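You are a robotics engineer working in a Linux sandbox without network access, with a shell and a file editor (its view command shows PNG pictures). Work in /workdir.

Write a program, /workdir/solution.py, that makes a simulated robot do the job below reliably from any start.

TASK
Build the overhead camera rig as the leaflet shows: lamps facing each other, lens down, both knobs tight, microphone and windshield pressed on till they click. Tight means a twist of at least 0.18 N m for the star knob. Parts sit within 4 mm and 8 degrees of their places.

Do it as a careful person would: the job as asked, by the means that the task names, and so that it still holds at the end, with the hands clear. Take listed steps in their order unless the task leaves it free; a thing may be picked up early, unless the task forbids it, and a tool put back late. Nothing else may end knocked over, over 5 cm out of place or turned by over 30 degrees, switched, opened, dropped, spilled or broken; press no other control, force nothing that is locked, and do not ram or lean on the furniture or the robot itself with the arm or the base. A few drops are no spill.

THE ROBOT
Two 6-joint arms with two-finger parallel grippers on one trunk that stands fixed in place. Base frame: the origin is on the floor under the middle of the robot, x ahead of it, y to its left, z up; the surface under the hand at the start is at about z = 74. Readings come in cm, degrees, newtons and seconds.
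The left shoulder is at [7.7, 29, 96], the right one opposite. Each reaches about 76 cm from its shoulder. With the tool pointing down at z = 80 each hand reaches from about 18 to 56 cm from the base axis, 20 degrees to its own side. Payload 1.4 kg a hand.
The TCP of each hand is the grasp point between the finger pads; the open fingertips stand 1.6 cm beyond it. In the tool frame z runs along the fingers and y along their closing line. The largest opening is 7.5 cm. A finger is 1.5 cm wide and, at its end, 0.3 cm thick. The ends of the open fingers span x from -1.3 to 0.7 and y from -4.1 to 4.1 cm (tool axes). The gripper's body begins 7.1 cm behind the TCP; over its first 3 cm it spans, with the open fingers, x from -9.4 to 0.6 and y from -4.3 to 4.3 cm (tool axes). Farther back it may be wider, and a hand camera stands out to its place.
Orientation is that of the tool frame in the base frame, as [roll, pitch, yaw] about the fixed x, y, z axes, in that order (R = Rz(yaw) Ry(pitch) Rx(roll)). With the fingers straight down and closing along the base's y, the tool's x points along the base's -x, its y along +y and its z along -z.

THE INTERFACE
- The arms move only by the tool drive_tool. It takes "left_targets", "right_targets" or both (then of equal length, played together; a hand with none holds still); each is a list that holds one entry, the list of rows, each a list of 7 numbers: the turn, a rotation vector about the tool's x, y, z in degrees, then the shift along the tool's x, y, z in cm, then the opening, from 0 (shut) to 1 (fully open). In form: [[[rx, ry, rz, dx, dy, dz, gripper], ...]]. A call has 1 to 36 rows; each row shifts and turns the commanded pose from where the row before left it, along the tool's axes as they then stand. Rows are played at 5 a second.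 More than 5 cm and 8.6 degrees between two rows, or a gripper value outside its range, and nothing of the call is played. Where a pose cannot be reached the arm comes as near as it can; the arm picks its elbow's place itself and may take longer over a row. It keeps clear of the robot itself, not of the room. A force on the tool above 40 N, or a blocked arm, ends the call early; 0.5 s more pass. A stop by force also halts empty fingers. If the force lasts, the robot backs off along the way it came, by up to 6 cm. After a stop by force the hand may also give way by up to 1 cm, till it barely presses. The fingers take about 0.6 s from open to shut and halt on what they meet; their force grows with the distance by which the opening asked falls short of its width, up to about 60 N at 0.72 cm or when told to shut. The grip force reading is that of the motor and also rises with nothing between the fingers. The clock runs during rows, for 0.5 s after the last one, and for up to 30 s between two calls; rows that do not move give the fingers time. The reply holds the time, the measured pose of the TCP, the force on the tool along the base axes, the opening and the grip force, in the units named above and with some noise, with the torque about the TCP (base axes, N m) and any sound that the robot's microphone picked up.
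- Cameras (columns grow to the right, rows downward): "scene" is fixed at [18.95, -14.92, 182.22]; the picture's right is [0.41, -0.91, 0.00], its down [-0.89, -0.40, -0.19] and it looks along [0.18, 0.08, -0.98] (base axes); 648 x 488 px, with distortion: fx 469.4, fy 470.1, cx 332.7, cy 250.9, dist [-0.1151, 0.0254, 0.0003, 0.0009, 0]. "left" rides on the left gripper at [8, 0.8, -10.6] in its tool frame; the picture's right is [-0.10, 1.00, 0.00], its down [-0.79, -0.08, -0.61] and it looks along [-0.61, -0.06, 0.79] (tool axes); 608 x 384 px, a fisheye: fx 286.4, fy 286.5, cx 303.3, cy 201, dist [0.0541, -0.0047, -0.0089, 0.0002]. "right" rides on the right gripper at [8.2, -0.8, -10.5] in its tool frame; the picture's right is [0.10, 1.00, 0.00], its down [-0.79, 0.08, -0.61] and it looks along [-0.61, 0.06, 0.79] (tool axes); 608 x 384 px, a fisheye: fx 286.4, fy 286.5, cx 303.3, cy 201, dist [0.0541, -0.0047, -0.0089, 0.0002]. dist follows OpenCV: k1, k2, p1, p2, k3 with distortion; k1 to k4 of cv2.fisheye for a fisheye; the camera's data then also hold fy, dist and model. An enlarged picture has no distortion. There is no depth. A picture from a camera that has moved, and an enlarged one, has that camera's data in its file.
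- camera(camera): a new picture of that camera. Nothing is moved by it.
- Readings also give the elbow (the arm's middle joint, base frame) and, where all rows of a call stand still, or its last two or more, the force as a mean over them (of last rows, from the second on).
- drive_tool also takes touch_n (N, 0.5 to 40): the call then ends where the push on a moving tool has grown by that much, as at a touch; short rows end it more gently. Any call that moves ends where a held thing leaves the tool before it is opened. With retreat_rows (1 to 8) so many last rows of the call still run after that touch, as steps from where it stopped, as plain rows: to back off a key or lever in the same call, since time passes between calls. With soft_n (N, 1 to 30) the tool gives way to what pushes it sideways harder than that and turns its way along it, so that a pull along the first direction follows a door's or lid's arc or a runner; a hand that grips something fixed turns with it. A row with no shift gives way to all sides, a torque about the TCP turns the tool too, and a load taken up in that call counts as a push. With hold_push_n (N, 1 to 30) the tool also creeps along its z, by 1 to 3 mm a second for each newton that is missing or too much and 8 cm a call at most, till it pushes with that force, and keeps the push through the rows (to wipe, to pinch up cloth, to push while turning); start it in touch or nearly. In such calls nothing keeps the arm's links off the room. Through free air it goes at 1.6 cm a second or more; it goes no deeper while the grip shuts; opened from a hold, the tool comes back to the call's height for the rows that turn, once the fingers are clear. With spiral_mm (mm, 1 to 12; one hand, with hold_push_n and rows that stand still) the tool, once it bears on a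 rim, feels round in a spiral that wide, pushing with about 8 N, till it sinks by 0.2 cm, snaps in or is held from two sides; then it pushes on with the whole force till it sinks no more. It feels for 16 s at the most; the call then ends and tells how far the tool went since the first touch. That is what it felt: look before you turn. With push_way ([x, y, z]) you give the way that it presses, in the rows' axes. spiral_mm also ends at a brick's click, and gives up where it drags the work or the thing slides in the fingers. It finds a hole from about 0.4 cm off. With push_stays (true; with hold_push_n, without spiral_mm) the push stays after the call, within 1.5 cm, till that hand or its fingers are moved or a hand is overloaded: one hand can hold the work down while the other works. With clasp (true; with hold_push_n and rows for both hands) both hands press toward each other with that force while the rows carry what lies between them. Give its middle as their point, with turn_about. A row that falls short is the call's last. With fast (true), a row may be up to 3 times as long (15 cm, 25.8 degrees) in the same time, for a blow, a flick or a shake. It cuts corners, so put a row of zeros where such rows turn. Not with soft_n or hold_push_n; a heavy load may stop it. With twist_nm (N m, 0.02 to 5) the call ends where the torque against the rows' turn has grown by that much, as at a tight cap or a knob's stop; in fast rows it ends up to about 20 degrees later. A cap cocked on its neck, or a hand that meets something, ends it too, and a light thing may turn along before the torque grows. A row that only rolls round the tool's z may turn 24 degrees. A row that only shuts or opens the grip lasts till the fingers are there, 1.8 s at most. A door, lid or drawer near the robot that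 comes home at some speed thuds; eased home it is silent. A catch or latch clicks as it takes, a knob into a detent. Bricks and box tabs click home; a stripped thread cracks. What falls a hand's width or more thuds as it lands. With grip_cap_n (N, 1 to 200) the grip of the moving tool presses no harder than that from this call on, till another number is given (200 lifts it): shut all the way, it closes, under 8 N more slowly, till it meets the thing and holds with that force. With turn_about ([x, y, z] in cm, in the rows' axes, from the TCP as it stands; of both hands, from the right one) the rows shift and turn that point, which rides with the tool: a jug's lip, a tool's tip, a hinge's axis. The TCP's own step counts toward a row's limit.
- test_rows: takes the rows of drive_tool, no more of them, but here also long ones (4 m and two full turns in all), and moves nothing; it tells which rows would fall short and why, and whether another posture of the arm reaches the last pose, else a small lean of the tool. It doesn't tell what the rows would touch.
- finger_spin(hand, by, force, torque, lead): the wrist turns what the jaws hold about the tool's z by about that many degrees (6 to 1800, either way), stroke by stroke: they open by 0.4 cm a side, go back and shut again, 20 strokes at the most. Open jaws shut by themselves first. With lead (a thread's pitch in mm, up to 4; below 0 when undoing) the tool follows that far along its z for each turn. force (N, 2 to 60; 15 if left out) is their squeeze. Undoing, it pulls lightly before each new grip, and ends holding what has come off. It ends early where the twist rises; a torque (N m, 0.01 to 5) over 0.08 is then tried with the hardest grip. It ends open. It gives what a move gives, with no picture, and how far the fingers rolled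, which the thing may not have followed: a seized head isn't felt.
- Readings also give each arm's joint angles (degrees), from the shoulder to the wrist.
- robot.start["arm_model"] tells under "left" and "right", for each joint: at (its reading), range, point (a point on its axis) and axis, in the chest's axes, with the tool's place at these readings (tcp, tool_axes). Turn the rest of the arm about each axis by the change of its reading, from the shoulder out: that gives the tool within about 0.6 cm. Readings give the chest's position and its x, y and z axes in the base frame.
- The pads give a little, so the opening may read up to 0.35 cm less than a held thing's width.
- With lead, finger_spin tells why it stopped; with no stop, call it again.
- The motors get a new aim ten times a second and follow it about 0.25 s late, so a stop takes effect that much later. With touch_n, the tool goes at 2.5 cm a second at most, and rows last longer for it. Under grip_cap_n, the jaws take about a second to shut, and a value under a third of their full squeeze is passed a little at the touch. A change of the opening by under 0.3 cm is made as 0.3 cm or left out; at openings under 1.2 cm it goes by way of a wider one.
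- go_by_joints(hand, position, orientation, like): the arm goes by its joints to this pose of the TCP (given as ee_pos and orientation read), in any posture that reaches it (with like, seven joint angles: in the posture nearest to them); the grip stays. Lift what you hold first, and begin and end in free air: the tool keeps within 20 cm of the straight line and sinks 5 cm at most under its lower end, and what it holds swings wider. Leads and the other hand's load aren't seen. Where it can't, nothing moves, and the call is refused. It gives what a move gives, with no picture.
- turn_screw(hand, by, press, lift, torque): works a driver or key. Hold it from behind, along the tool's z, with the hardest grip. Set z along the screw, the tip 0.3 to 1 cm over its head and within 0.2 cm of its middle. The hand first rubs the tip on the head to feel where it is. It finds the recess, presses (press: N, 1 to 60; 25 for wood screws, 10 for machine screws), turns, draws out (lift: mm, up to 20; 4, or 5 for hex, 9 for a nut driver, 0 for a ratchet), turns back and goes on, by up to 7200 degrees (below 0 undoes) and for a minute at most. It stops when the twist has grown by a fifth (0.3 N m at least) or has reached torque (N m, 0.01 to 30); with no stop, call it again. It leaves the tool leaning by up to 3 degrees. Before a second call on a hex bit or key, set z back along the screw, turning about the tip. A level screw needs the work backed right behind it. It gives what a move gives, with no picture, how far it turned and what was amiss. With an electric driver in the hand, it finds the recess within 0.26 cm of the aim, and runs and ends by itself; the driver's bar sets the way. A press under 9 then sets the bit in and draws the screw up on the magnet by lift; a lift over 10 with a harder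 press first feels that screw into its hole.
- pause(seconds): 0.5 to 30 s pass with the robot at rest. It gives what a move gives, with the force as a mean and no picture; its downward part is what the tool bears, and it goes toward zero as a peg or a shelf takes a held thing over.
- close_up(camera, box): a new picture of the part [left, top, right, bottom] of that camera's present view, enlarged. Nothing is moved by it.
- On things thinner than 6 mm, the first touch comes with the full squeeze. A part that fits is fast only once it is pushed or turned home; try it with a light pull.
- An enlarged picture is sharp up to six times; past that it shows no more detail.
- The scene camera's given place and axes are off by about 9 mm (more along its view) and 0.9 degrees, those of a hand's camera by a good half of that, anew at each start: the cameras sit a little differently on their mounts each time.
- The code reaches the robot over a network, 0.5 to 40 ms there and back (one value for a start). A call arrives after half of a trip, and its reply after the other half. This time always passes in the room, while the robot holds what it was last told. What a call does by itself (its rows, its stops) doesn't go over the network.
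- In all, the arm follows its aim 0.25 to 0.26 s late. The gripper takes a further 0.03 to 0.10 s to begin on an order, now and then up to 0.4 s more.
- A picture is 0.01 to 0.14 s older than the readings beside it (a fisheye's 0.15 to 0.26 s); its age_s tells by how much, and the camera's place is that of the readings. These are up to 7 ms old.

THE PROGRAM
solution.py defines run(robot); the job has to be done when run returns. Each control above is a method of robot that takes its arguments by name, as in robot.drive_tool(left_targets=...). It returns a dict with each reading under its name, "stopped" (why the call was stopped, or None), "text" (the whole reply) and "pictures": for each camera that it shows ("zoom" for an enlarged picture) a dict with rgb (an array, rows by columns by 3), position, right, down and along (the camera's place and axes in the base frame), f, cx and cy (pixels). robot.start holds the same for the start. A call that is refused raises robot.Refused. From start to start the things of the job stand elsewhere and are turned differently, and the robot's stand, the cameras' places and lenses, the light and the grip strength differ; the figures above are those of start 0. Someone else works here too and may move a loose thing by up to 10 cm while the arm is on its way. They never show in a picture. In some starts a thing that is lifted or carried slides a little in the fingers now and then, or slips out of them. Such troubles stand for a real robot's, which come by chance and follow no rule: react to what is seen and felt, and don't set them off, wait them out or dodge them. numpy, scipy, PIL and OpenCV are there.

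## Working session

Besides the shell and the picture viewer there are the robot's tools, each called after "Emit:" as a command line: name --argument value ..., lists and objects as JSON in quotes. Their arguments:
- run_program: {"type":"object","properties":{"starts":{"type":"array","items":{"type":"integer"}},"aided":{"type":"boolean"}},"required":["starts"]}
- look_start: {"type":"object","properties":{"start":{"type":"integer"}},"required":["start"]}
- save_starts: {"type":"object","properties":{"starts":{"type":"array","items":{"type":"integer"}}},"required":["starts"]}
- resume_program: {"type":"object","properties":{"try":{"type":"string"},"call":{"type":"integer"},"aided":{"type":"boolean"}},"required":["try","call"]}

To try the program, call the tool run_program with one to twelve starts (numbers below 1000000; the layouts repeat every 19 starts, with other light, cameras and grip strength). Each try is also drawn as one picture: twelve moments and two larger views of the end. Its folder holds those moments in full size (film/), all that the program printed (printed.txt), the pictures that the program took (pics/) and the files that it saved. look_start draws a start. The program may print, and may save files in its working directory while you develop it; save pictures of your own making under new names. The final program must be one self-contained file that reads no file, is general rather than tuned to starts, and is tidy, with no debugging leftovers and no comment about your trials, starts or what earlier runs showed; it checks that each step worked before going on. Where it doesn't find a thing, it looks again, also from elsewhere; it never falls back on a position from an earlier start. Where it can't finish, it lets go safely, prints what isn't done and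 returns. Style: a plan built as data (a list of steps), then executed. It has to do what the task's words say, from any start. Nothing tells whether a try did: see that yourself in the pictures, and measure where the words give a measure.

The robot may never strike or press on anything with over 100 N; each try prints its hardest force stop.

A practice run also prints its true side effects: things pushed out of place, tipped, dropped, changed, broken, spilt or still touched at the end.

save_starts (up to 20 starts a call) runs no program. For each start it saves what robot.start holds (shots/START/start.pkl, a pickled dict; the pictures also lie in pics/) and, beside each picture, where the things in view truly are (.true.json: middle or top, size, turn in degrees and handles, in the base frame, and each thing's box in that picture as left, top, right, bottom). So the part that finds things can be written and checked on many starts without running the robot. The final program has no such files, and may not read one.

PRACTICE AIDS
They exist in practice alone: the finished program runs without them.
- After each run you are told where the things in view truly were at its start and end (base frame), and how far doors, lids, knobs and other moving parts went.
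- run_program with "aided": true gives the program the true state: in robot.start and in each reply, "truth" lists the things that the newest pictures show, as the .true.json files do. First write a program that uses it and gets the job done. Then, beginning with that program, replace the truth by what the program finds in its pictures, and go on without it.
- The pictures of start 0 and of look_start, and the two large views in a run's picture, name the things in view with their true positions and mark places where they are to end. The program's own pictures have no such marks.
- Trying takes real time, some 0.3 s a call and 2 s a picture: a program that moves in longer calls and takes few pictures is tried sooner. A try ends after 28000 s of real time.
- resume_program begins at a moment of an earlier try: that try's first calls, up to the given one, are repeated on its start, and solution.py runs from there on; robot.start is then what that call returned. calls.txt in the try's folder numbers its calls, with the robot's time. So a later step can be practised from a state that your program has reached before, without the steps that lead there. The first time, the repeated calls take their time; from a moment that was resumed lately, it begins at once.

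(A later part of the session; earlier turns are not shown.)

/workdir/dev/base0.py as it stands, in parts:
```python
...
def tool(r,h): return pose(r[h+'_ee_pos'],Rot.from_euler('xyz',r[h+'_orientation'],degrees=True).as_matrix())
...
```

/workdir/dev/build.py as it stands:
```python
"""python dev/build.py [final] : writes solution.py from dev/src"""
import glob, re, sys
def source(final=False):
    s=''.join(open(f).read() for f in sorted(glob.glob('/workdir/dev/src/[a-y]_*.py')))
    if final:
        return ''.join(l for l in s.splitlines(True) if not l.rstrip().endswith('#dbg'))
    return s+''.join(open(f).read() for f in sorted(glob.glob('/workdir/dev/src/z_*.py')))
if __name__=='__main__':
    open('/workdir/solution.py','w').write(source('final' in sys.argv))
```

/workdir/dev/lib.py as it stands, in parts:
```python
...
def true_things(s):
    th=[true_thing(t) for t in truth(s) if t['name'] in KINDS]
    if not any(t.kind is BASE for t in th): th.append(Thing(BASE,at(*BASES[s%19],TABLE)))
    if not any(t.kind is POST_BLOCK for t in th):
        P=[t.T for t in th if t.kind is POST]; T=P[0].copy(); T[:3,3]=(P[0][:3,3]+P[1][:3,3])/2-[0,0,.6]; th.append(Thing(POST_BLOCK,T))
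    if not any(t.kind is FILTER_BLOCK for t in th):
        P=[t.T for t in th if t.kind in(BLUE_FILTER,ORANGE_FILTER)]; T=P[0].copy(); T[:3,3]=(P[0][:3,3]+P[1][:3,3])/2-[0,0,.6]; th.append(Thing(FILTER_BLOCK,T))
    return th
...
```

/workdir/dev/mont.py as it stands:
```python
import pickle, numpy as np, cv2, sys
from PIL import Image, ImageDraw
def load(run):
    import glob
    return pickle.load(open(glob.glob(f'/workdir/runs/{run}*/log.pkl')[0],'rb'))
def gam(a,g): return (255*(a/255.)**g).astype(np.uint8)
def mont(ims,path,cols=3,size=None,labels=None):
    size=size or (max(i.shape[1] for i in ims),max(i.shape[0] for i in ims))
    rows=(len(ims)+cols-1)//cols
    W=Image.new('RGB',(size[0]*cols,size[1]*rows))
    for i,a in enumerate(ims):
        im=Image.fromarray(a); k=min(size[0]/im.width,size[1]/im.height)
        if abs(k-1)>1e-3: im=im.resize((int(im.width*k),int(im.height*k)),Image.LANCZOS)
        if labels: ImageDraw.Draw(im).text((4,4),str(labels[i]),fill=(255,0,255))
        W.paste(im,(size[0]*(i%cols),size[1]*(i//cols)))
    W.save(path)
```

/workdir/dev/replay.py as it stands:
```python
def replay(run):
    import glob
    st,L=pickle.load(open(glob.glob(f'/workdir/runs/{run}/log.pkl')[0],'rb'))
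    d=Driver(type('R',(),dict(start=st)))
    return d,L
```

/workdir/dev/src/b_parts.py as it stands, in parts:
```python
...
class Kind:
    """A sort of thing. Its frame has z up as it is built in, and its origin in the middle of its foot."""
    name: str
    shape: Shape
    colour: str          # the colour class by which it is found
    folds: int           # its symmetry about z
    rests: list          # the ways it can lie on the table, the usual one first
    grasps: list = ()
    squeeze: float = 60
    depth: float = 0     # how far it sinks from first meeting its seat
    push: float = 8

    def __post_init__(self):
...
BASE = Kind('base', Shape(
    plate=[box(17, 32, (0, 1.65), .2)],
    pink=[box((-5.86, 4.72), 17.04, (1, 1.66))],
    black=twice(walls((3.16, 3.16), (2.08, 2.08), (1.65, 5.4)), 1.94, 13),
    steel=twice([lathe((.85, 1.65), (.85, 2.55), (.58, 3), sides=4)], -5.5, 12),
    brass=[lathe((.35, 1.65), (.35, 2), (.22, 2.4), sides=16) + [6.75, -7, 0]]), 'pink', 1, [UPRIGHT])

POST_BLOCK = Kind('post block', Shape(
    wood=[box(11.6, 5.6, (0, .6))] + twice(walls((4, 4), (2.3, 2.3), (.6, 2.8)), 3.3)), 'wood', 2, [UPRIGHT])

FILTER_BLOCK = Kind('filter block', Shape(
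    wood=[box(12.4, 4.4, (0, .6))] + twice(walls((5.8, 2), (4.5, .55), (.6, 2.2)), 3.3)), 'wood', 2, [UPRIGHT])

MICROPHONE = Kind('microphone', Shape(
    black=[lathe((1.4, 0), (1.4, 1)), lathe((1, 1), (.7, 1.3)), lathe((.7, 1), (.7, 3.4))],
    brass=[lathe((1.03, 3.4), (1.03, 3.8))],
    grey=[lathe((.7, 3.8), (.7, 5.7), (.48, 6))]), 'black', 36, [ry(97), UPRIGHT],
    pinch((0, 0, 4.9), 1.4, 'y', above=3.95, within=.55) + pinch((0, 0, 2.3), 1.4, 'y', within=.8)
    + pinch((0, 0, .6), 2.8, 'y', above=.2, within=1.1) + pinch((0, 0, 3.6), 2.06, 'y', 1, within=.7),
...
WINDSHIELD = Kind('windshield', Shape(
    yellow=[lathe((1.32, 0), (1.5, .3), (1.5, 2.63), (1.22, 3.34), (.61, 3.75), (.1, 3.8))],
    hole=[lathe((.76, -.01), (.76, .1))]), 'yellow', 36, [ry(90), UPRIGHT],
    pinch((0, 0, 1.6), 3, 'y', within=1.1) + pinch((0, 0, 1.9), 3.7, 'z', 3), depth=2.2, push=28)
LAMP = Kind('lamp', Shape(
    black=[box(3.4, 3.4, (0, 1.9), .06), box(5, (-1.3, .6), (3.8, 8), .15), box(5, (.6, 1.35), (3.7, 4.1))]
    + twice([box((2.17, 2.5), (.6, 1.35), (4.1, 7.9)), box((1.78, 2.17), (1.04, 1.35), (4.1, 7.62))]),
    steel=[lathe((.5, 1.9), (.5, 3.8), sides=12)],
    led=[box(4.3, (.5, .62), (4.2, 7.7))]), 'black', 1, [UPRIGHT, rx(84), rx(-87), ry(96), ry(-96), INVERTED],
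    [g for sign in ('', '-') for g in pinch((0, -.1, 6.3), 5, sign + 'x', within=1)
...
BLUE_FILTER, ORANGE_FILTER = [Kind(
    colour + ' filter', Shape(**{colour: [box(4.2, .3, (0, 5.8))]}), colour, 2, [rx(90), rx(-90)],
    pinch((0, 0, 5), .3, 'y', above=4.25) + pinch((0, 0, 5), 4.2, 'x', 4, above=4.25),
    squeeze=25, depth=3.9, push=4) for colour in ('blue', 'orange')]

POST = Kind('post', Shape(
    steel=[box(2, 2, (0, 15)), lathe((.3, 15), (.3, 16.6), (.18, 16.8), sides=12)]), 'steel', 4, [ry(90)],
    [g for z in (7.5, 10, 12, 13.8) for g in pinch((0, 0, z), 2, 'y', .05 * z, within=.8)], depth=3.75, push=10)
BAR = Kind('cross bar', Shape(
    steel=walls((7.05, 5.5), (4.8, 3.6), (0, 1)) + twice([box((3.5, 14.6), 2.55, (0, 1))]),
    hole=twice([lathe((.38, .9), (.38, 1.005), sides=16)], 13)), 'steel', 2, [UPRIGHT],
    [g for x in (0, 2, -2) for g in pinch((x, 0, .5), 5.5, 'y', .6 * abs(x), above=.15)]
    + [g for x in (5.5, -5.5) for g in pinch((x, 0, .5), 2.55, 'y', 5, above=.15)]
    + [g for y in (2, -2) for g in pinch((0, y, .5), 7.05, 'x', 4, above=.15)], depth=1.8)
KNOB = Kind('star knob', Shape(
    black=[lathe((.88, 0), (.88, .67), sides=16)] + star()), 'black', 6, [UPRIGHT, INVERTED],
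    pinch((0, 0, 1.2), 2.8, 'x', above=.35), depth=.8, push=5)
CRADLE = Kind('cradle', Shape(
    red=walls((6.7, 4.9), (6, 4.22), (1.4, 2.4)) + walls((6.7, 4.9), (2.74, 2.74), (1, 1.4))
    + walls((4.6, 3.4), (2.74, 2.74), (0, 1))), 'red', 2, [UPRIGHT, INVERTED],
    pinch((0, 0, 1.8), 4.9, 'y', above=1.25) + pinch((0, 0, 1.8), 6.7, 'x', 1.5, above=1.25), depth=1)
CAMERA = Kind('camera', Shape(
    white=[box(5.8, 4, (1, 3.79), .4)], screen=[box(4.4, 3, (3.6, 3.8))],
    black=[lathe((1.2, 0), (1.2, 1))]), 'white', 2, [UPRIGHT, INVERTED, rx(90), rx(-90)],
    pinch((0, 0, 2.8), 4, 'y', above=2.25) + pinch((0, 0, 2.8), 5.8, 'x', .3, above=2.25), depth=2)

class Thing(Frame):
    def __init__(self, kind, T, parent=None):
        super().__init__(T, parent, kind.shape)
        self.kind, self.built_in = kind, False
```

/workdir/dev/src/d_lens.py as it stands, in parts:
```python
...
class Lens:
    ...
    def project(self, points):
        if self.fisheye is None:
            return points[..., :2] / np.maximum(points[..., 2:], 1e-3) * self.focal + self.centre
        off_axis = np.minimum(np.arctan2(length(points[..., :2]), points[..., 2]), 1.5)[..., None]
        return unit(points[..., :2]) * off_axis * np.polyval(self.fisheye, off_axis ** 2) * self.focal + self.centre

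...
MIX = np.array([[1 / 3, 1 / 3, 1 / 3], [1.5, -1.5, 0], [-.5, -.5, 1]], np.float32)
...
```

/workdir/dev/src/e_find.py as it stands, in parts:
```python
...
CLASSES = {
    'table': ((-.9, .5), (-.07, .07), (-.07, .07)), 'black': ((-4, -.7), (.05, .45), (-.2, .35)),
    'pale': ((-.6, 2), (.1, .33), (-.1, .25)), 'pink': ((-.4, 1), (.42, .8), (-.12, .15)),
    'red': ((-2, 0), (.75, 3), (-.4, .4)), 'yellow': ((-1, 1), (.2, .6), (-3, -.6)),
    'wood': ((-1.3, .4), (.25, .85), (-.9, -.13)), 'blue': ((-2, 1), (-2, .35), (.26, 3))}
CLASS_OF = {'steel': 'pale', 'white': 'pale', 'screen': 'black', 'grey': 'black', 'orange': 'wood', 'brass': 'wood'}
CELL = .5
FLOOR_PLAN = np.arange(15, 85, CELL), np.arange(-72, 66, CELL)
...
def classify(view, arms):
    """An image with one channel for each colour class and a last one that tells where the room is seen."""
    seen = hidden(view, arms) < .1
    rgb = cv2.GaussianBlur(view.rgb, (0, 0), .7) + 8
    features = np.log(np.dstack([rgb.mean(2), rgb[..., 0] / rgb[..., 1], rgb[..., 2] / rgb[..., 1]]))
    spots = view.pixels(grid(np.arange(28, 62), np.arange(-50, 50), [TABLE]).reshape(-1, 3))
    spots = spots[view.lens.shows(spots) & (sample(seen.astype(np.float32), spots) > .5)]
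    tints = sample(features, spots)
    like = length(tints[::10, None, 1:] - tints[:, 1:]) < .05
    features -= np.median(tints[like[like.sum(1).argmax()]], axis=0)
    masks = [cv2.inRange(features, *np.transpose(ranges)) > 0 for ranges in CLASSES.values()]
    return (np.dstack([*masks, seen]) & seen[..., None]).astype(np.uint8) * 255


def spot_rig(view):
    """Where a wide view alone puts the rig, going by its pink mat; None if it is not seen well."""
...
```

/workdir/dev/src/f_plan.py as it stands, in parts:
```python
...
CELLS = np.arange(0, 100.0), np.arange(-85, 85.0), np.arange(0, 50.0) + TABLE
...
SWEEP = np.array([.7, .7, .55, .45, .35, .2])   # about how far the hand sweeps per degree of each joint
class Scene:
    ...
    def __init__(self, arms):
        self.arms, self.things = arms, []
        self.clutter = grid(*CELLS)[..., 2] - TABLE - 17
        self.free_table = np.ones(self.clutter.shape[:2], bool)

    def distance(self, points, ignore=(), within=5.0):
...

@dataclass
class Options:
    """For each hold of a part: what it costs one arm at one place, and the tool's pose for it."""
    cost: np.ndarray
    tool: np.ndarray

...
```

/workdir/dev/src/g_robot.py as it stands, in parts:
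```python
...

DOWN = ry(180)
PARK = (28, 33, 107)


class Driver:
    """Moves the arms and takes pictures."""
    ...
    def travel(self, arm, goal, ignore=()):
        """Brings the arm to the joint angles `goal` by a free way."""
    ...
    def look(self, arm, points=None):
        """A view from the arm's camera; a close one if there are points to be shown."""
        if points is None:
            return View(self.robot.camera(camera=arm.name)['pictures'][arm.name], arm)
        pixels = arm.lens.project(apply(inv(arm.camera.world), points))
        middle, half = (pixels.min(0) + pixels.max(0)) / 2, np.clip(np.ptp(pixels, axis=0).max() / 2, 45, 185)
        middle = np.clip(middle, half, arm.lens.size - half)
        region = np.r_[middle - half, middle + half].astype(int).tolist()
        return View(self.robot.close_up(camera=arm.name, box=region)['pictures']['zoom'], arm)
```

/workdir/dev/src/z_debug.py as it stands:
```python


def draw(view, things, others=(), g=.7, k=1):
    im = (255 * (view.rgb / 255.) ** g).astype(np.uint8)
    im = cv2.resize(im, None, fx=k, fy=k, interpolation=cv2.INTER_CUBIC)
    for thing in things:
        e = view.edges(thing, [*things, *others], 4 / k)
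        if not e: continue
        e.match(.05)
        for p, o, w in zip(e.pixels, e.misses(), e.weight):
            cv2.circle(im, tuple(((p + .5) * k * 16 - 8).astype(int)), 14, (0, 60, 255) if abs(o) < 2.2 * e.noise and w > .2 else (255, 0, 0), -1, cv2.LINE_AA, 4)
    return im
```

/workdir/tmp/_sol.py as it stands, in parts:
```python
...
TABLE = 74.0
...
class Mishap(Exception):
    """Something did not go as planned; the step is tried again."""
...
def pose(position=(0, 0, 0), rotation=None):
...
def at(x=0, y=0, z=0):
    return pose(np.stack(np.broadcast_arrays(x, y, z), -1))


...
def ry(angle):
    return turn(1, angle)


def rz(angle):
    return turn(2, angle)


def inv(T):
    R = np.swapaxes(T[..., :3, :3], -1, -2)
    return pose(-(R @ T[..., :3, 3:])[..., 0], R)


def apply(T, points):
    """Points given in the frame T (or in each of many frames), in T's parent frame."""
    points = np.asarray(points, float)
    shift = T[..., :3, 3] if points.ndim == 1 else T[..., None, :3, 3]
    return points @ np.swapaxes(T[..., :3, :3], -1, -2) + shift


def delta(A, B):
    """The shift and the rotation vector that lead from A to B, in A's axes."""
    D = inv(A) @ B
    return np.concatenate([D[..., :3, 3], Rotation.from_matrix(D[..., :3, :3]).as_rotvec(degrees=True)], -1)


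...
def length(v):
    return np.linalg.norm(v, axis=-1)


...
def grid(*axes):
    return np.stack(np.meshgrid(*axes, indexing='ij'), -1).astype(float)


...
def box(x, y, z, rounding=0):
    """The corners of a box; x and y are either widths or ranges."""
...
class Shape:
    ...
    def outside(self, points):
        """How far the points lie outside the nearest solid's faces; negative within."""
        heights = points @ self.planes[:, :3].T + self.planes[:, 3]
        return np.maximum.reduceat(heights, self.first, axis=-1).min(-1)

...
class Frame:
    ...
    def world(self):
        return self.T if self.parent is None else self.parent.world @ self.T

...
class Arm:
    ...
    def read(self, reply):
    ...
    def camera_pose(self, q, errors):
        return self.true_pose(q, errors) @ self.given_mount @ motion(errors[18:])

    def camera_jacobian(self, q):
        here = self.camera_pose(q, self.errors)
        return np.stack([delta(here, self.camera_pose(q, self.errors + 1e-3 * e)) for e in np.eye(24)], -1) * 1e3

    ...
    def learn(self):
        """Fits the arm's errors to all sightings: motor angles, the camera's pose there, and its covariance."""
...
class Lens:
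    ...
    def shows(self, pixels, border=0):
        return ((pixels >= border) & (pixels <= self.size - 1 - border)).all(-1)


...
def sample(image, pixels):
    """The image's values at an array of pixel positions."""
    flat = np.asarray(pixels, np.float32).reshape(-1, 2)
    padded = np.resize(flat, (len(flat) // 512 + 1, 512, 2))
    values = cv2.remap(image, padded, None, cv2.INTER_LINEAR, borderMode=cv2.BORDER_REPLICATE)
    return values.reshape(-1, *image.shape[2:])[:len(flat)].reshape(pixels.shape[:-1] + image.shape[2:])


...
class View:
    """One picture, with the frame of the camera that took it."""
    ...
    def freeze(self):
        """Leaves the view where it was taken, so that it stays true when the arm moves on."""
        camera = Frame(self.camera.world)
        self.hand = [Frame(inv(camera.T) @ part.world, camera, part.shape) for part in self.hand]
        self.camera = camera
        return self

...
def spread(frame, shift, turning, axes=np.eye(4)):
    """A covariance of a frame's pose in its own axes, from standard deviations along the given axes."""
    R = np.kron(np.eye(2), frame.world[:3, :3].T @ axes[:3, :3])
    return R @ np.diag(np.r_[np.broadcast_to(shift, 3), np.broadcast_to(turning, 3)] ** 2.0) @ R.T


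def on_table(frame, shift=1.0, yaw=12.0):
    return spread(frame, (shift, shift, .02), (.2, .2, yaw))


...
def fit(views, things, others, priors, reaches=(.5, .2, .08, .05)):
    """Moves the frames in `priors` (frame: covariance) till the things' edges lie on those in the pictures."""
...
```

```bash
cd /workdir; python - <<'E'
p='/workdir/dev/src/e_find.py'; s=open(p).read()
s=s.replace("""CLASS_OF = {'steel': 'pale', 'white': 'pale', 'screen': 'black', 'grey': 'black', 'orange': 'wood', 'brass': 'wood'}
""","")
s+='''

class Evidence:
    """For each cell of the space above the table: the share of the wide views that show each colour class there."""

    def __init__(self, views):
        self.views = views
        self.cells = grid(*FLOOR_PLAN, TABLE + CELL * np.arange(18)).astype(np.float32)
        votes = 0
        for view in views:
            pixels = view.pixels(self.cells)
            weight = view.lens.shows(pixels) / length(self.cells - view.camera.world[:3, 3]) ** 2
            votes = votes + sample(view.classes, pixels) * weight.astype(np.float32)[..., None]
        self.share = dict(zip(CLASSES, np.moveaxis(votes[..., :-1] / (votes[..., -1:] + .005), -1, 0)))

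    def guesses(self, kind, rests, taken, count):
        """The poses in which the cells within a thing have its colours best, and those around it the table's."""
        pad = int(kind.shape.radius / CELL) + 5
        inner = sum(self.share[name] for name in kind.colours).clip(0, 1) * ~taken
        outer = np.maximum((2 * (self.share['table'] + self.share['pink'])).clip(0, 1), .7 * taken)
        inner, outer = [np.pad(np.moveaxis(a, 2, 0), [(0, 0), (pad, pad), (pad, pad)]) for a in (inner, outer)]
        nx, ny = self.cells.shape[:2]

        def mean(layers, points):
            cells = np.round(points / CELL).astype(int) + [pad, pad, 0]
            return sum(layers[k, i:i + nx, j:j + ny] for i, j, k in cells) / len(cells)

        poses, scores, random = [], [], np.random.default_rng(0)
        for rest in rests:
            corners = apply(rest, kind.shape.bounds)
            points = random.uniform(corners.min(0) - [1.5, 1.5, 0], np.minimum(corners.max(0) + 1.5, [99, 99, 8.5]), (6000, 3))
            distance = kind.shape.outside(apply(inv(rest), points))
            within, around = points[distance < -.1][:90], points[(distance > .8) & (distance < 1.5)][:60]
            period = 360 / kind.folds if abs(rest[2, 2]) > .99 else 360
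            for yaw in np.arange(0, period, min(20, 45 / kind.shape.radius)):
                poses.append(rz(yaw) @ rest)
                scores.append(mean(inner, apply(rz(yaw), within)) * mean(outer, apply(rz(yaw), around)))
        best, which = np.max(scores, 0), np.argmax(scores, 0)
        for _ in range(count):
            cell = np.unravel_index(best.argmax(), best.shape)
            yield best[cell], pose(self.cells[cell][0]) @ poses[which[cell]]
            best[length(self.cells[:, :, 0] - self.cells[cell][0]) < 3] = 0
'''
open(p,'w').write(s)
p='/workdir/dev/src/b_parts.py'; s=open(p).read()
s=s.replace("    colour: str          # the colour class by which it is found","    colours: list        # the colour classes by which it is found")
for a,b in [("'pink', 1,","['pink'], 1,"),("(.6, 2.8)), 3.3)), 'wood'","(.6, 2.8)), 3.3)), ['wood']"),("(.6, 2.2)), 3.3)), 'wood'","(.6, 2.2)), 3.3)), ['wood', 'blue']"),("'black', 36","['black', 'pale', 'wood'], 36"),("'yellow', 36","['yellow'], 36"),
 ("'black', 1,","['black'], 1,"),("{colour: [box(4.2, .3, (0, 5.8))]}), colour, 2","{colour: [box(4.2, .3, (0, 5.8))]}), [like], 2"),("for colour in ('blue', 'orange')]","for colour, like in (('blue', 'blue'), ('orange', 'wood'))]"),
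 ("'steel', 4","['pale'], 4"),("'steel', 2","['pale'], 2"),("'black', 6","['black'], 6"),("'red', 2","['red'], 2"),("'white', 2","['pale', 'black'], 2")]:
    assert a in s,a; s=s.replace(a,b)
open(p,'w').write(s)
E
cat >> dev/replay.py <<'E'
def boot(s):
    d,L=replay(f'*_start{s}'); A={a.name:a for a in d.arms}; V=[]; S=[]
    for n,tag,r,p in L:
        for a in d.arms: a.read(r)
        a=A[n]; v=View(p,a)
        if a.mount_sighting is None or tag=='fingers':
            f=fit([v],[a.fingers],[],{a.camera:spread(a.camera,(.4,.3,.7),.4,a.camera.world)},(1.6,1,.6,.3,.1) if tag=='wide' else (.2,.1,.05))
            a.mount_sighting=a.camera.T,np.linalg.inv(f.information[a.camera]+1e-3*np.eye(6))+np.diag([.03]*3+[.1]*3)**2
        if tag=='wide':
            v.freeze(); v.classes=classify(v,d.arms); T=spot_rig(v); V.append(v)
            if T is not None:
                rig=Thing(BASE,T); f=fit([v],[rig],[],{v.camera:spread(v.camera,2,3)},(.2,.1))
                S.append((v,T,np.linalg.inv(f.information[v.camera]+1e-3*np.eye(6))))
    rig=[t for t in true_things(s%19) if t.kind is BASE][0]
    for v,T,c in S: v.arm.sightings.append((v.q,rig.T@inv(T)@v.camera.T,c))
    for a in d.arms: a.learn()
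    for v in V:
        a=v.arm; v.camera.T=a.camera_pose(v.q,a.errors); J=a.camera_jacobian(v.q)
        fit([v],[rig],[],{v.camera:J@a.doubt@J.T+np.diag(a.STRAY**2)},(.5,.2,.1))
    return d,V,rig
E
cat > tmp/t8.py <<'E'
exec(open('/workdir/dev/lib.py').read()); exec(open('/workdir/dev/replay.py').read())
for s in map(int,sys.argv[1:]):
    d,V,rig=boot(s); TT=true_things(s%19)
    for a in d.arms:
        print(a.errors)
        print(np.abs([delta(a.camera_pose(q,a.errors),seen) for q,seen,c in a.sightings]).max(0))
    t=time.time(); E=Evidence(V); print('ev',time.time()-t)
    taken=np.zeros(E.cells.shape[:3],bool)
    def take(t):
        c=apply(t.world,t.shape.middle); near=length(E.cells-c)<t.shape.radius+1
        taken[near]|=t.shape.distance(apply(inv(t.world),E.cells[near]))<.8
    take(rig)
    for k,n in [(FILTER_BLOCK,1),(POST_BLOCK,1),(CRADLE,1),(WINDSHIELD,1),(BAR,1),(LAMP,2),(CAMERA,1),(MICROPHONE,1),(KNOB,2)]:
        t=time.time(); out=''
        for sc,T in list(E.guesses(k,k.rests[:1] if k is not MICROPHONE else k.rests,taken,n+2)):
            th=Thing(k,T); near=sorted(V,key=lambda v:length(v.camera.T[:3,3]-T[:3,3]))[:8]
            f=fit(near,[th],[rig],{th:on_table(th)},(.8,.4,.2,.1))
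            tr=min([x for x in TT if x.kind is k],key=lambda x:length(x.T[:3,3]-T[:3,3]))
            D=min((delta(tr.T@S,th.T) for S in k.symmetries),key=lambda d:length(d[3:]))
            out+=f' | {sc:.2f} {f.support[th]:.2f} '+(f'ok {length(apply(tr.T,k.shape.middle)-apply(th.T,k.shape.middle)):.2f} {length(D[3:]):.0f}' if length(apply(tr.T,k.shape.middle)-apply(th.T,k.shape.middle))<2 else f'{T[:2,3].round()}')
        for x in TT:
            if x.kind is k: take(x)
        print(f'{k.name:12}',out,f'{time.time()-t:.1f}s')
    mont([(255*np.dstack([E.share[c][:,:,k] for c in cs])[::-1,::-1]).astype(np.uint8) for cs in (('wood','table','black'),('red','pale','blue')) for k in (1,6)],'tmp/a.png',2,(828,420))
E
export OMP_NUM_THREADS=1; python tmp/t8.py 22 27
```

```text
[ 1.33  0.59  0.86  0.55 -0.78  0.44 -1.22  0.62  0.51  2.78 -4.33  3.75  0.    0.07  0.09  0.27  0.76 -0.    0.13  0.06 -0.12  0.56 -0.26  0.35]
[1.7  1.03 0.6  0.92 1.03 0.93]
[-0.73 -0.1   0.14  0.15 -1.42  0.01  0.02  0.98 -1.08 -1.42  0.46  3.59  0.    0.06  0.08  0.22  0.53 -0.    0.02 -0.27  0.24  0.15  0.14  0.08]
[0.19 0.38 0.37 0.51 0.38 0.25]
ev 1.9500250816345215
filter block  | 0.55 0.55 ok 0.21 0 | 0.55 0.28 [58. 24.] | 0.43 0.25 [ 56. -29.] 0.4s
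post block    | 0.58 0.77 ok 0.15 0 | 0.41 0.36 [58. 20.] | 0.40 0.23 [60. 26.] 0.4s
cradle        | 0.78 0.62 ok 0.11 1 | 0.39 0.16 [ 42. -26.] | 0.35 0.18 [ 36. -26.] 0.3s
windshield    | 0.81 0.84 ok 0.02 1 | 0.19 0.05 [ 56. -39.] | 0.18 0.11 [ 58. -41.] 0.2s
cross bar     | 0.76 0.80 ok 0.04 0 | 0.53 0.46 [31. -0.] | 0.51 0.40 [31. -6.] 0.3s
lamp          | 0.82 0.74 ok 0.10 0 | 0.56 0.50 ok 0.30 8 | 0.40 0.22 [ 36. -30.] | 0.39 0.08 [ 36. -36.] 0.4s
camera        | 0.74 0.85 ok 0.26 0 | 0.53 0.30 [68. 22.] | 0.53 0.15 [80. 28.] 0.2s
microphone    | 0.69 0.65 ok 0.12 166 | 0.68 0.22 [30. 29.] | 0.53 0.29 [56. 60.] 0.3s
star knob     | 0.75 0.76 ok 0.13 2 | 0.66 0.68 ok 0.20 2 | 0.46 0.09 [ 38. -37.] | 0.33 0.08 [ 38. -40.] 0.2s
[-0.02  0.15  0.88  0.28 -1.52  0.24 -0.66  1.52  0.03 -0.31 -1.53 -0.75  0.    0.03  0.09  0.21  0.61 -0.    0.08 -0.12  0.05  0.05  0.03  0.38]
[0.47 0.61 0.78 0.51 0.61 0.26]
[ 1.7   0.15  0.39 -0.25 -0.66 -0.06 -0.15 -0.22  0.71  3.1   0.5   1.99  0.    0.08  0.09  0.29  0.59 -0.    0.64 -0.45  0.51  0.12  0.3   0.19]
[0.49 0.44 0.4  0.56 0.68 0.51]
ev 1.844193696975708
filter block  | 0.57 0.33 [47. 20.] | 0.57 0.33 ok 0.37 8 | 0.45 0.20 [48. 22.] 0.3s
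post block    | 0.59 0.70 ok 0.18 0 | 0.43 0.18 [48. 22.] | 0.43 0.21 [48. 16.] 0.4s
cradle        | 0.78 0.66 ok 0.12 1 | 0.38 0.11 [ 40. -38.] | 0.35 0.25 [ 44. -32.] 0.3s
windshield    | 0.77 0.85 ok 0.23 3 | 0.32 0.08 [ 42. -51.] | 0.19 0.14 ok 1.66 25 0.2s
cross bar     | 0.74 0.87 ok 0.06 0 | 0.52 0.48 [ 30. -16.] | 0.52 0.43 [ 31. -10.] 0.4s
lamp          | 0.71 0.67 ok 0.02 1 | 0.65 0.60 ok 0.31 173 | 0.42 0.13 [34. 13.] | 0.42 0.20 [ 56. -34.] 0.4s
camera        | 0.75 0.58 ok 0.38 12 | 0.60 0.14 [80.  7.] | 0.54 0.25 [67.  5.] 0.2s
microphone    | 0.65 0.26 [34. 36.] | 0.63 0.69 ok 0.12 166 | 0.59 0.27 [39. 22.] 0.3s
star knob     | 0.81 0.63 ok 0.31 4 | 0.81 0.68 ok 0.21 3 | 0.38 0.24 [ 60. -36.] | 0.36 0.32 [78. 16.] 0.3s
```

View /workdir/tmp/a.png

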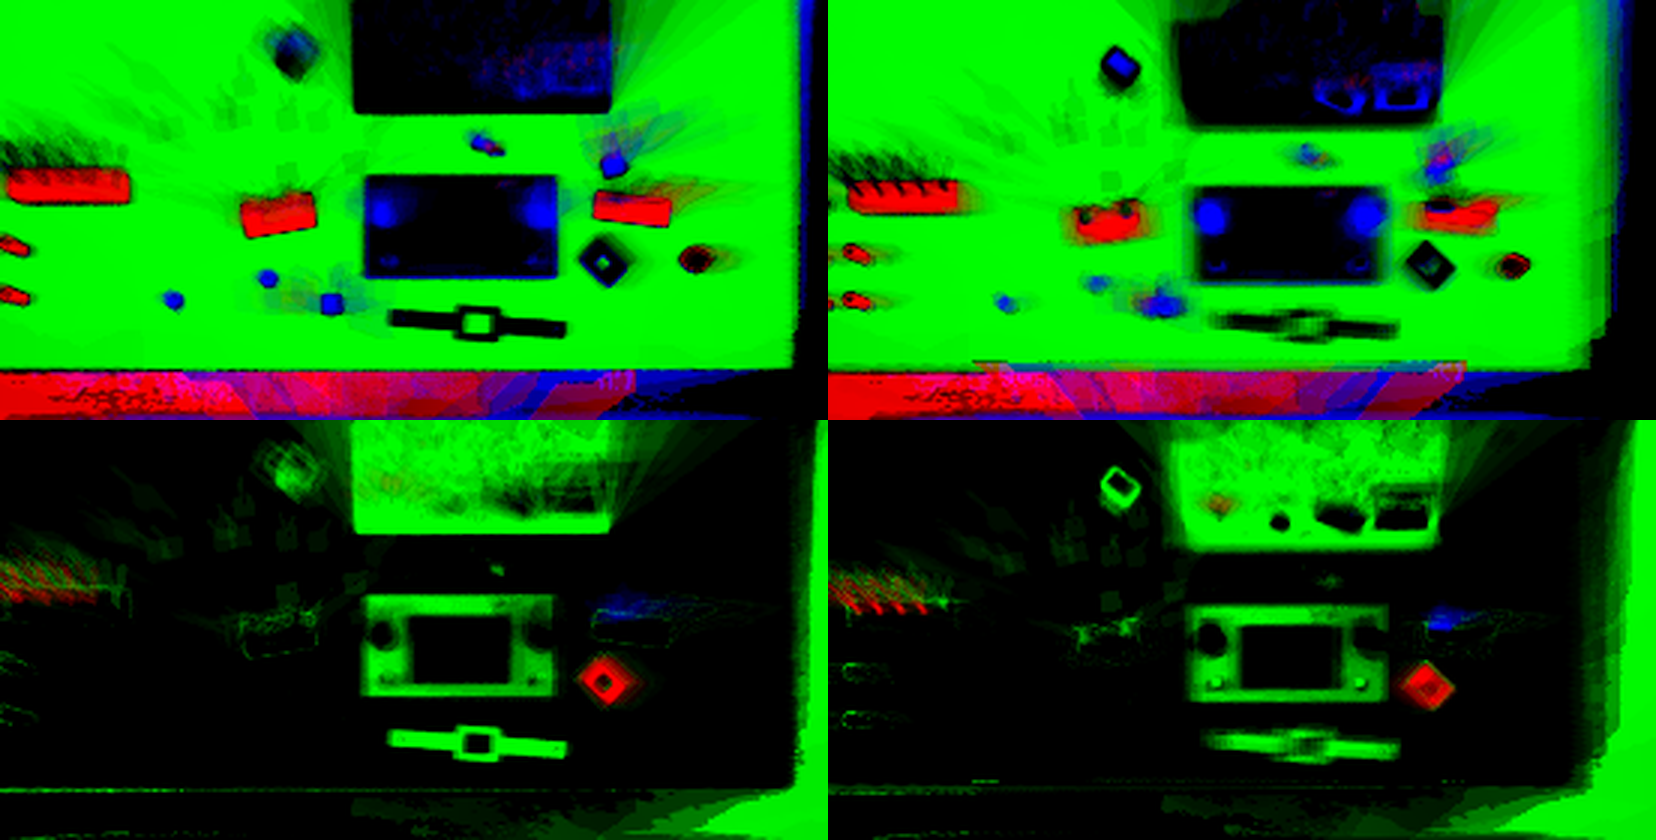

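```bash
cd /workdir; python - <<'E'
p='/workdir/dev/src/e_find.py'; s=open(p).read()
s=s[:s.index("class Evidence")]+'''class Evidence:
    """For each cell of the space above the table: the share of the wide views that show each colour class there."""

    def __init__(self, views):
        self.views = views
        self.cells = grid(*FLOOR_PLAN, TABLE + CELL * np.arange(18)).astype(np.float32)
        self.taken = np.zeros(self.cells.shape[:3], bool)
        votes = 0
        for view in views:
            pixels = view.pixels(self.cells)
            weight = view.lens.shows(pixels) / length(self.cells - view.camera.world[:3, 3]) ** 2
            votes = votes + sample(view.classes, pixels) * weight.astype(np.float32)[..., None]
        self.share = dict(zip(CLASSES, np.moveaxis(votes[..., :-1] / (votes[..., -1:] + .005), -1, 0)))

    def take(self, thing):
        """Marks the cells that a known thing accounts for."""
        near = length(self.cells - apply(thing.world, thing.shape.middle)) < thing.shape.radius + 1
        self.taken[near] |= thing.shape.distance(apply(inv(thing.world), self.cells[near])) < .6

    def nearest_views(self, T, count=8):
        return sorted(self.views, key=lambda view: length(view.camera.world[:3, 3] - T[:3, 3]))[:count]

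    def guesses(self, kind, count=4):
        """Places where the cells within a thing would have its colours and those around it the table's.

        Gives a score and the likely poses for each of the best places."""
        pad, (nx, ny) = int(kind.shape.radius / CELL) + 5, self.cells.shape[:2]
        inner = sum(self.share[name] for name in kind.colours).clip(0, 1) * ~self.taken
        outer = np.maximum((2 * self.share['table']).clip(0, 1), .7 * self.taken)
        inner, outer = [np.pad(np.moveaxis(a, 2, 0), [(0, 0), (pad, pad), (pad, pad)]) for a in (inner, outer)]

        def mean(layers, points):
            cells = np.round(points / CELL).astype(int) + [pad, pad, 0]
            return sum(layers[k, i:i + nx, j:j + ny] for i, j, k in cells) / len(cells)

        scores, yaws, random = [], [], np.random.default_rng(0)
        for rest in kind.rests:
            corners = apply(rest, kind.shape.bounds)
            low, high = corners.min(0) - [1.5, 1.5, 0], np.minimum(corners.max(0) + 1.5, [99, 99, 8.5])
            points = random.uniform(low, high, (6000, 3))
            distance = kind.shape.outside(apply(inv(rest), points))
            within, around = points[distance < -.1][:90], points[(distance > .8) & (distance < 1.5)][:60]
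            turns = np.arange(0, 360 / kind.folds if abs(rest[2, 2]) > .99 else 360, min(20, 45 / kind.shape.radius))
            stack = [mean(inner, apply(rz(a), within)) * mean(outer, apply(rz(a), around)) for a in turns]
            scores.append(np.max(stack, 0).ravel())
            yaws.append(turns[np.argmax(stack, 0)].ravel())
        scores, spots = np.array(scores), self.cells[:, :, 0].reshape(-1, 3)
        for _ in range(count):
            near = length(spots - spots[scores.max(0).argmax()]) < 3
            best = (scores * near).argmax(1)
            yield scores.max(), [pose(spots[i]) @ rz(yaw[i] + flip) @ rest
                                 for i, score, yaw, rest in zip(best, scores, yaws, kind.rests)
                                 if score[i] > .8 * scores.max()
                                 for flip in (0, 180) if not flip or kind.folds % 2 or abs(rest[2, 2]) < .99]
            scores[:, near] = 0

    def clutter(self):
        """The height of whatever else stands in each column of cells, and where the table is bare."""
        clear = self.share['table'] > .15
        bare = clear[..., 0] | ndimage.binary_dilation(self.taken.any(2), iterations=4)
        bare = ~ndimage.binary_opening(~bare, np.ones((2, 2)))
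        on_table = np.maximum.accumulate(ndimage.binary_opening(bare, np.ones((5, 5))), axis=0)
        things = on_table & ~bare
        height = np.where(clear.any(2), CELL * clear.argmax(2), 14.0) * things
        labels = ndimage.label(height > 9)[0]
        leaflet = (labels > 0) & (np.bincount(labels.ravel())[labels] > 150 / CELL ** 2)
        height[leaflet] = np.minimum(1.5 + 2.1 * CELL * np.cumsum(leaflet, axis=0), 35)[leaflet]
        height[:, ~on_table.any(0)] = 99
        return height, bare & on_table


def best_fit(views, thing, poses, others, reaches, prior=on_table):
    """Fits a thing from each of several poses and leaves it at the best. Gives all, best first, with their support."""
    results = []
    for thing.T in poses:
        support = fit(views, [thing], others, {thing: prior(thing)}, reaches).support[thing]
        results.append((support, thing.T))
    results.sort(key=lambda result: -result[0])
    thing.T = results[0][1]
    return results
'''
open(p,'w').write(s)
p='/workdir/dev/src/f_plan.py'; s=open(p).read()
s=s.replace("""        self.free_table = np.ones(self.clutter.shape[:2], bool)
""","""        self.free_table = np.zeros(self.clutter.shape[:2], bool)

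    def furnish(self, height, bare):
        \"\"\"Takes in the clutter's heights and the bare table, both given on the floor plan.\"\"\"
        cells = np.moveaxis((grid(*CELLS[:2]) - [axis[0] for axis in FLOOR_PLAN]) / CELL, -1, 0)
        height = ndimage.map_coordinates(ndimage.maximum_filter(height, 2), cells, order=0, mode='nearest')
        self.clutter = ndimage.distance_transform_edt(CELLS[2] - TABLE >= height[..., None]) - .5
        self.free_table = ndimage.map_coordinates(bare, cells, order=0)
""")
open(p,'w').write(s)
p='/workdir/dev/src/b_parts.py'; s=open(p).read()
s=s.replace("""        self.kind, self.built_in = kind, False""","""        self.kind, self.built_in = kind, False
        self.rivals = []    # other poses that a closer look may yet bear out""")
s=s.replace("""class Thing(Frame):""","""# What is to be found, the more striking things first, and the blocks in whose slots some of them stand.
INVENTORY = [POST_BLOCK, FILTER_BLOCK, CRADLE, WINDSHIELD, BAR, LAMP, LAMP, CAMERA, MICROPHONE, KNOB, KNOB,
             BLUE_FILTER, ORANGE_FILTER, POST, POST]
BLOCK_OF = {POST: POST_BLOCK, BLUE_FILTER: FILTER_BLOCK, ORANGE_FILTER: FILTER_BLOCK}
SLOTS = at([-3.3, 3.3], 0, .6)


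class Thing(Frame):""")
open(p,'w').write(s)
p='/workdir/dev/src/g_robot.py'; s=open(p).read()
s=s.replace("""DOWN = ry(180)
PARK = (28, 33, 107)


""","")
open(p,'w').write(s)
E
cat > dev/src/h_eyes.py <<'E'


# Joint angles, alike for both arms: where an arm waits and watches, and from where it surveys the table.
PARK = np.array([-5, -10, 94, 76, 84, -35.0])
SURVEY = np.array([(-25, 7, 82, 76, 70, -50), (8, 25, 62, 76, 85, -25), (42, 28, 55, 78, 100, 45), (38, 5, 83, 78, 90, 10),
                   (25, -15, 104, 70, 105, 20), (5, 5, 90, 78, 90, 0), PARK])


class Surveyor(Driver):
    """Finds out where things are, and where the arms truly are."""

    def __init__(self, robot):
        super().__init__(robot)
        self.rig = None

    def all_of(self, kind):
        return [thing for thing in self.scene.things if thing.kind is kind]

    def sight_fingers(self, arm):
        """Measures how the camera sits on the hand."""
        tips = apply(arm.tool.T, box((-3, 1), 9, (-2, 1.6)))
        for points, reaches in ((None, (1.6, 1, .6, .3, .1)), (tips, (.2, .1, .05))):
            prior = {arm.camera: spread(arm.camera, (.4, .3, .7), .4, arm.camera.world)}
            result = fit([self.look(arm, points)], [arm.fingers], [], prior, reaches)
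        if result.support[arm.fingers] < .5:
            arm.camera.T = arm.given_mount
            return
        arm.mount_sighting = arm.camera.T, result.covariance(arm.camera) + np.diag([.03] * 3 + [.1] * 3) ** 2

    def sight_rig(self, wide):
        """Where the rig is seen from a wide view and a close one; and the camera's pose on it, with its covariance."""
        T = spot_rig(wide)
        if T is None:
            return None
        rig, close = Thing(BASE, T), self.look(wide.arm, apply(T, BASE.shape.bounds)).freeze()
        result = fit([close], [rig], [], {close.camera: spread(close.camera, 2, 3)}, (.3, .15, .08, .05))
        relative = inv(T) @ close.camera.T
        return (T, relative, result.covariance(close.camera)) if result.support[rig] > .45 else None

    def survey(self):
        """Looks the table over from many sides, calibrates the arms, and finds whatever is not yet known."""
        views, sightings = [], []
        for arm in self.arms:
            self.travel(arm, PARK)
        for arm in self.arms:
            for q in SURVEY:
                self.travel(arm, q)
                if arm.mount_sighting is None:
                    self.sight_fingers(arm)
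                view = self.look(arm).freeze()
                view.classes = classify(view, self.arms)
                views.append(view)
                if sighting := self.sight_rig(view):
                    sightings.append((view, *sighting))
        self.place_rig([T for _, T, _, _ in sightings])
        for view, _, relative, covariance in sightings:
            view.arm.sightings.append((view.q, self.rig.T @ relative, covariance))
        for arm in self.arms:
            arm.learn()
            note(arm.name, len(arm.sightings), arm.errors, np.abs([delta(arm.camera_pose(q, arm.errors), T) for q, T, _ in arm.sightings]).max(0))  #dbg
        for view in views:
            view.camera.T = view.arm.camera_pose(view.q, view.arm.errors)
        keep('survey', views)  #dbg
        self.take_stock(Evidence(views))

    def place_rig(self, poses):
        """Puts the rig where it was seen on average, unless it is known and has not moved."""
        if len(poses) > 2:
            places = np.array([(*T[:2, 3], np.degrees(np.arctan2(T[1, 0], T[0, 0]))) for T in poses])
            x, y, yaw = np.mean(places, 0) if self.rig is None else np.median(places, 0)
            T = at(x, y, TABLE) @ rz(yaw)
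            if self.rig is None:
                self.rig = Thing(BASE, T)
                self.scene.things.append(self.rig)
            elif length(delta(self.rig.T, T)) > 1.5:
                self.rig.T = T
        if self.rig is None:
            raise Mishap('the base of the rig is not found')

    def take_stock(self, evidence):
        for thing in self.scene.things:
            evidence.take(thing)
        for i, kind in enumerate(INVENTORY):
            if len(self.all_of(kind)) <= INVENTORY[:i].count(kind) and (thing := self.search(evidence, kind)):
                self.scene.things.append(thing)
                evidence.take(thing)
        self.scene.furnish(*evidence.clutter())

    def search(self, evidence, kind):
        """The best match for a kind of thing among all that is not yet accounted for, or None."""
        guesses = [(score, None, poses) for score, poses in evidence.guesses(kind) if score > .35]
        for block in self.all_of(BLOCK_OF.get(kind)):
            filled = [thing.T[0, 3] for thing in self.scene.things if thing.parent is block]
            guesses += [(1, block, [slot]) for slot in SLOTS if all(abs(x - slot[0, 3]) > 1 for x in filled)]
        best, merit = None, 0
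        for score, block, poses in guesses:
            thing = Thing(kind, poses[0], block)
            views, prior = evidence.nearest_views(thing.world), in_slot if block else on_table
            results = best_fit(views, thing, poses, self.scene.things, (.8, .4, .2, .1), prior)
            support = results[0][0]
            note(f'   {kind.name} {thing.world[:2, 3].round(1)} score {score:.2f} support', [round(r[0], 2) for r in results], level=2)  #dbg
            if support > .3 and score * support > merit:
                thing.rivals = [T for other, T in results[1:] if other > .7 * support]
                best, merit = thing, score * support
        note(kind.name, best and best.world[:2, 3], round(merit, 2), level=2)  #dbg
        return best

    def watch(self, arm, spot):
        """Parks the arm with its camera turned so that the fingers don't hide a spot."""
        q = PARK + grid([0], [0], [0], np.arange(-24, 9, 8), np.arange(-24, 25, 12), np.arange(-45, 61, 15)).reshape(-1, 6)
        pixels = arm.lens.project(apply(inv(arm.camera_pose(q, arm.errors)), spot))
        off = length((pixels - arm.lens.centre + [0, 95]) / [3, 1])
        q = q[(np.maximum(off - 45, 0) + .5 * length((q - arm.q) * SWEEP)).argmin()]
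        if length((q - arm.q) * SWEEP) > 1:
            self.travel(arm, q)

    def view_of(self, arm, thing):
        return self.look(arm, apply(thing.world @ pose(thing.shape.middle), 1.2 * (thing.shape.bounds - thing.shape.middle)))
E
python - <<'E'
p='/workdir/dev/src/d_lens.py'; s=open(p).read()
s=s.replace("""@dataclass
class Fit:
    support: dict       # per thing: the share of its edges that the pictures bear out
    information: dict   # per frame: what the pictures alone tell about it
""","""def in_slot(frame):
    return spread(frame, (.15, .15, .05), (2, 2, 3))


@dataclass
class Fit:
    support: dict       # per thing: the share of its edges that the pictures bear out
    information: dict   # per frame: what the pictures alone tell about it

    def covariance(self, frame):
        return np.linalg.inv(self.information[frame] + 1e-3 * np.eye(6))
""")
open(p,'w').write(s)
E
cat >> dev/src/z_debug.py <<'E'


import pickle, os, time, io
np.set_printoptions(precision=2, suppress=True, linewidth=190)
DEBUG = dict(level=2, n=0, calls=0, time=0)


def note(*a, level=1):
    if level <= DEBUG['level']: print(f"[{DEBUG['calls']} {DEBUG['time']:.0f}s]", *a, flush=True)


def _globals():
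    G = globals(); ids = {}
    for k, v in G.items():
        if isinstance(v, (type, Kind)) and getattr(v, '__module__', None) == __name__: ids[id(v)] = k
        if isinstance(v, Kind): ids[id(v.shape)] = k + '.shape'
    return ids


def dump(obj, path):
    ids = _globals()
    class P(pickle.Pickler):
        def persistent_id(self, o):
            return 'ROBOT' if isinstance(o, Counter) else ids.get(id(o))
    with open(path, 'wb') as f: P(f).dump(obj)


def restore(path, robot=None):
    class U(pickle.Unpickler):
        def persistent_load(self, k): return robot if k == 'ROBOT' else eval(k, globals())
    return U(open(path, 'rb')).load()


def _view_state(self):
    d = dict(self.__dict__); d['rgb'] = d['rgb'].astype(np.uint8); del d['features']
    if 'classes' in d: d['classes'] = np.packbits(d['classes'] > 0, axis=-1)
    return d
def _view_set(self, d):
    self.__dict__.update(d); self.rgb = self.rgb.astype(np.float32); self.features = cv2.GaussianBlur(self.rgb, (0, 0), .8) @ MIX.T
    if 'classes' in d: self.classes = np.unpackbits(self.classes, axis=-1)[..., :len(CLASSES) + 1] * np.uint8(255)
View.__getstate__, View.__setstate__ = _view_state, _view_set


def keep(name, obj):
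    dump(obj, f"{name}_{DEBUG['calls']}.pkl")


def snap(tag, views, things, others=()):
    ims = [cv2.resize(draw(v, things, others), None, fx=.75, fy=.75, interpolation=cv2.INTER_AREA) for v in views]
    h = max(i.shape[0] for i in ims)
    cv2.imwrite(f"s{DEBUG['calls']:04d}_{tag.replace(' ', '_')}.jpg", np.hstack([np.pad(i, [(0, h - i.shape[0]), (0, 0), (0, 0)]) for i in ims])[..., ::-1])


class Counter:
    """Counts the calls made to the robot."""
    def __init__(self, robot): self.robot, self.start, self.Refused = robot, robot.start, robot.Refused
    def __getattr__(self, name):
        def call(**kw):
            r = getattr(self.robot, name)(**kw)
            DEBUG['calls'] += 1; DEBUG['time'] = r.get('time_s', DEBUG['time'])
            if 'truth' in r: DEBUG['truth'] = r['truth']
            extra = [l for l in r['text'].split('\n') if not l.startswith(('left_', 'right_', 'chest', 'time_s', 'truth'))] if name not in ('camera', 'close_up') else []
            if extra: note('   >>', ' | '.join(extra)[:400])
            return r
        return call
E
cat > dev/src/y_exp.py <<'E'


def run(robot):
    d = Surveyor(Counter(robot))
    d.survey()
    keep('state', d)
    log = []
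    for t in d.scene.things:
        if t.kind in (POST_BLOCK, FILTER_BLOCK, LAMP, MICROPHONE, WINDSHIELD, CRADLE, CAMERA, KNOB):
            views = []
            for arm in d.arms:
                d.watch(arm, t.world[:3, 3])
                views.append(d.view_of(arm, t).freeze())
                if t.kind is POST_BLOCK:
                    views.append(d.look(arm, apply(t.world, box(11, 5, (0, 18)))).freeze())
            log.append((t, views))
    keep('zooms', (d, log))
E
python dev/build.py
```

```text
(no output)
```

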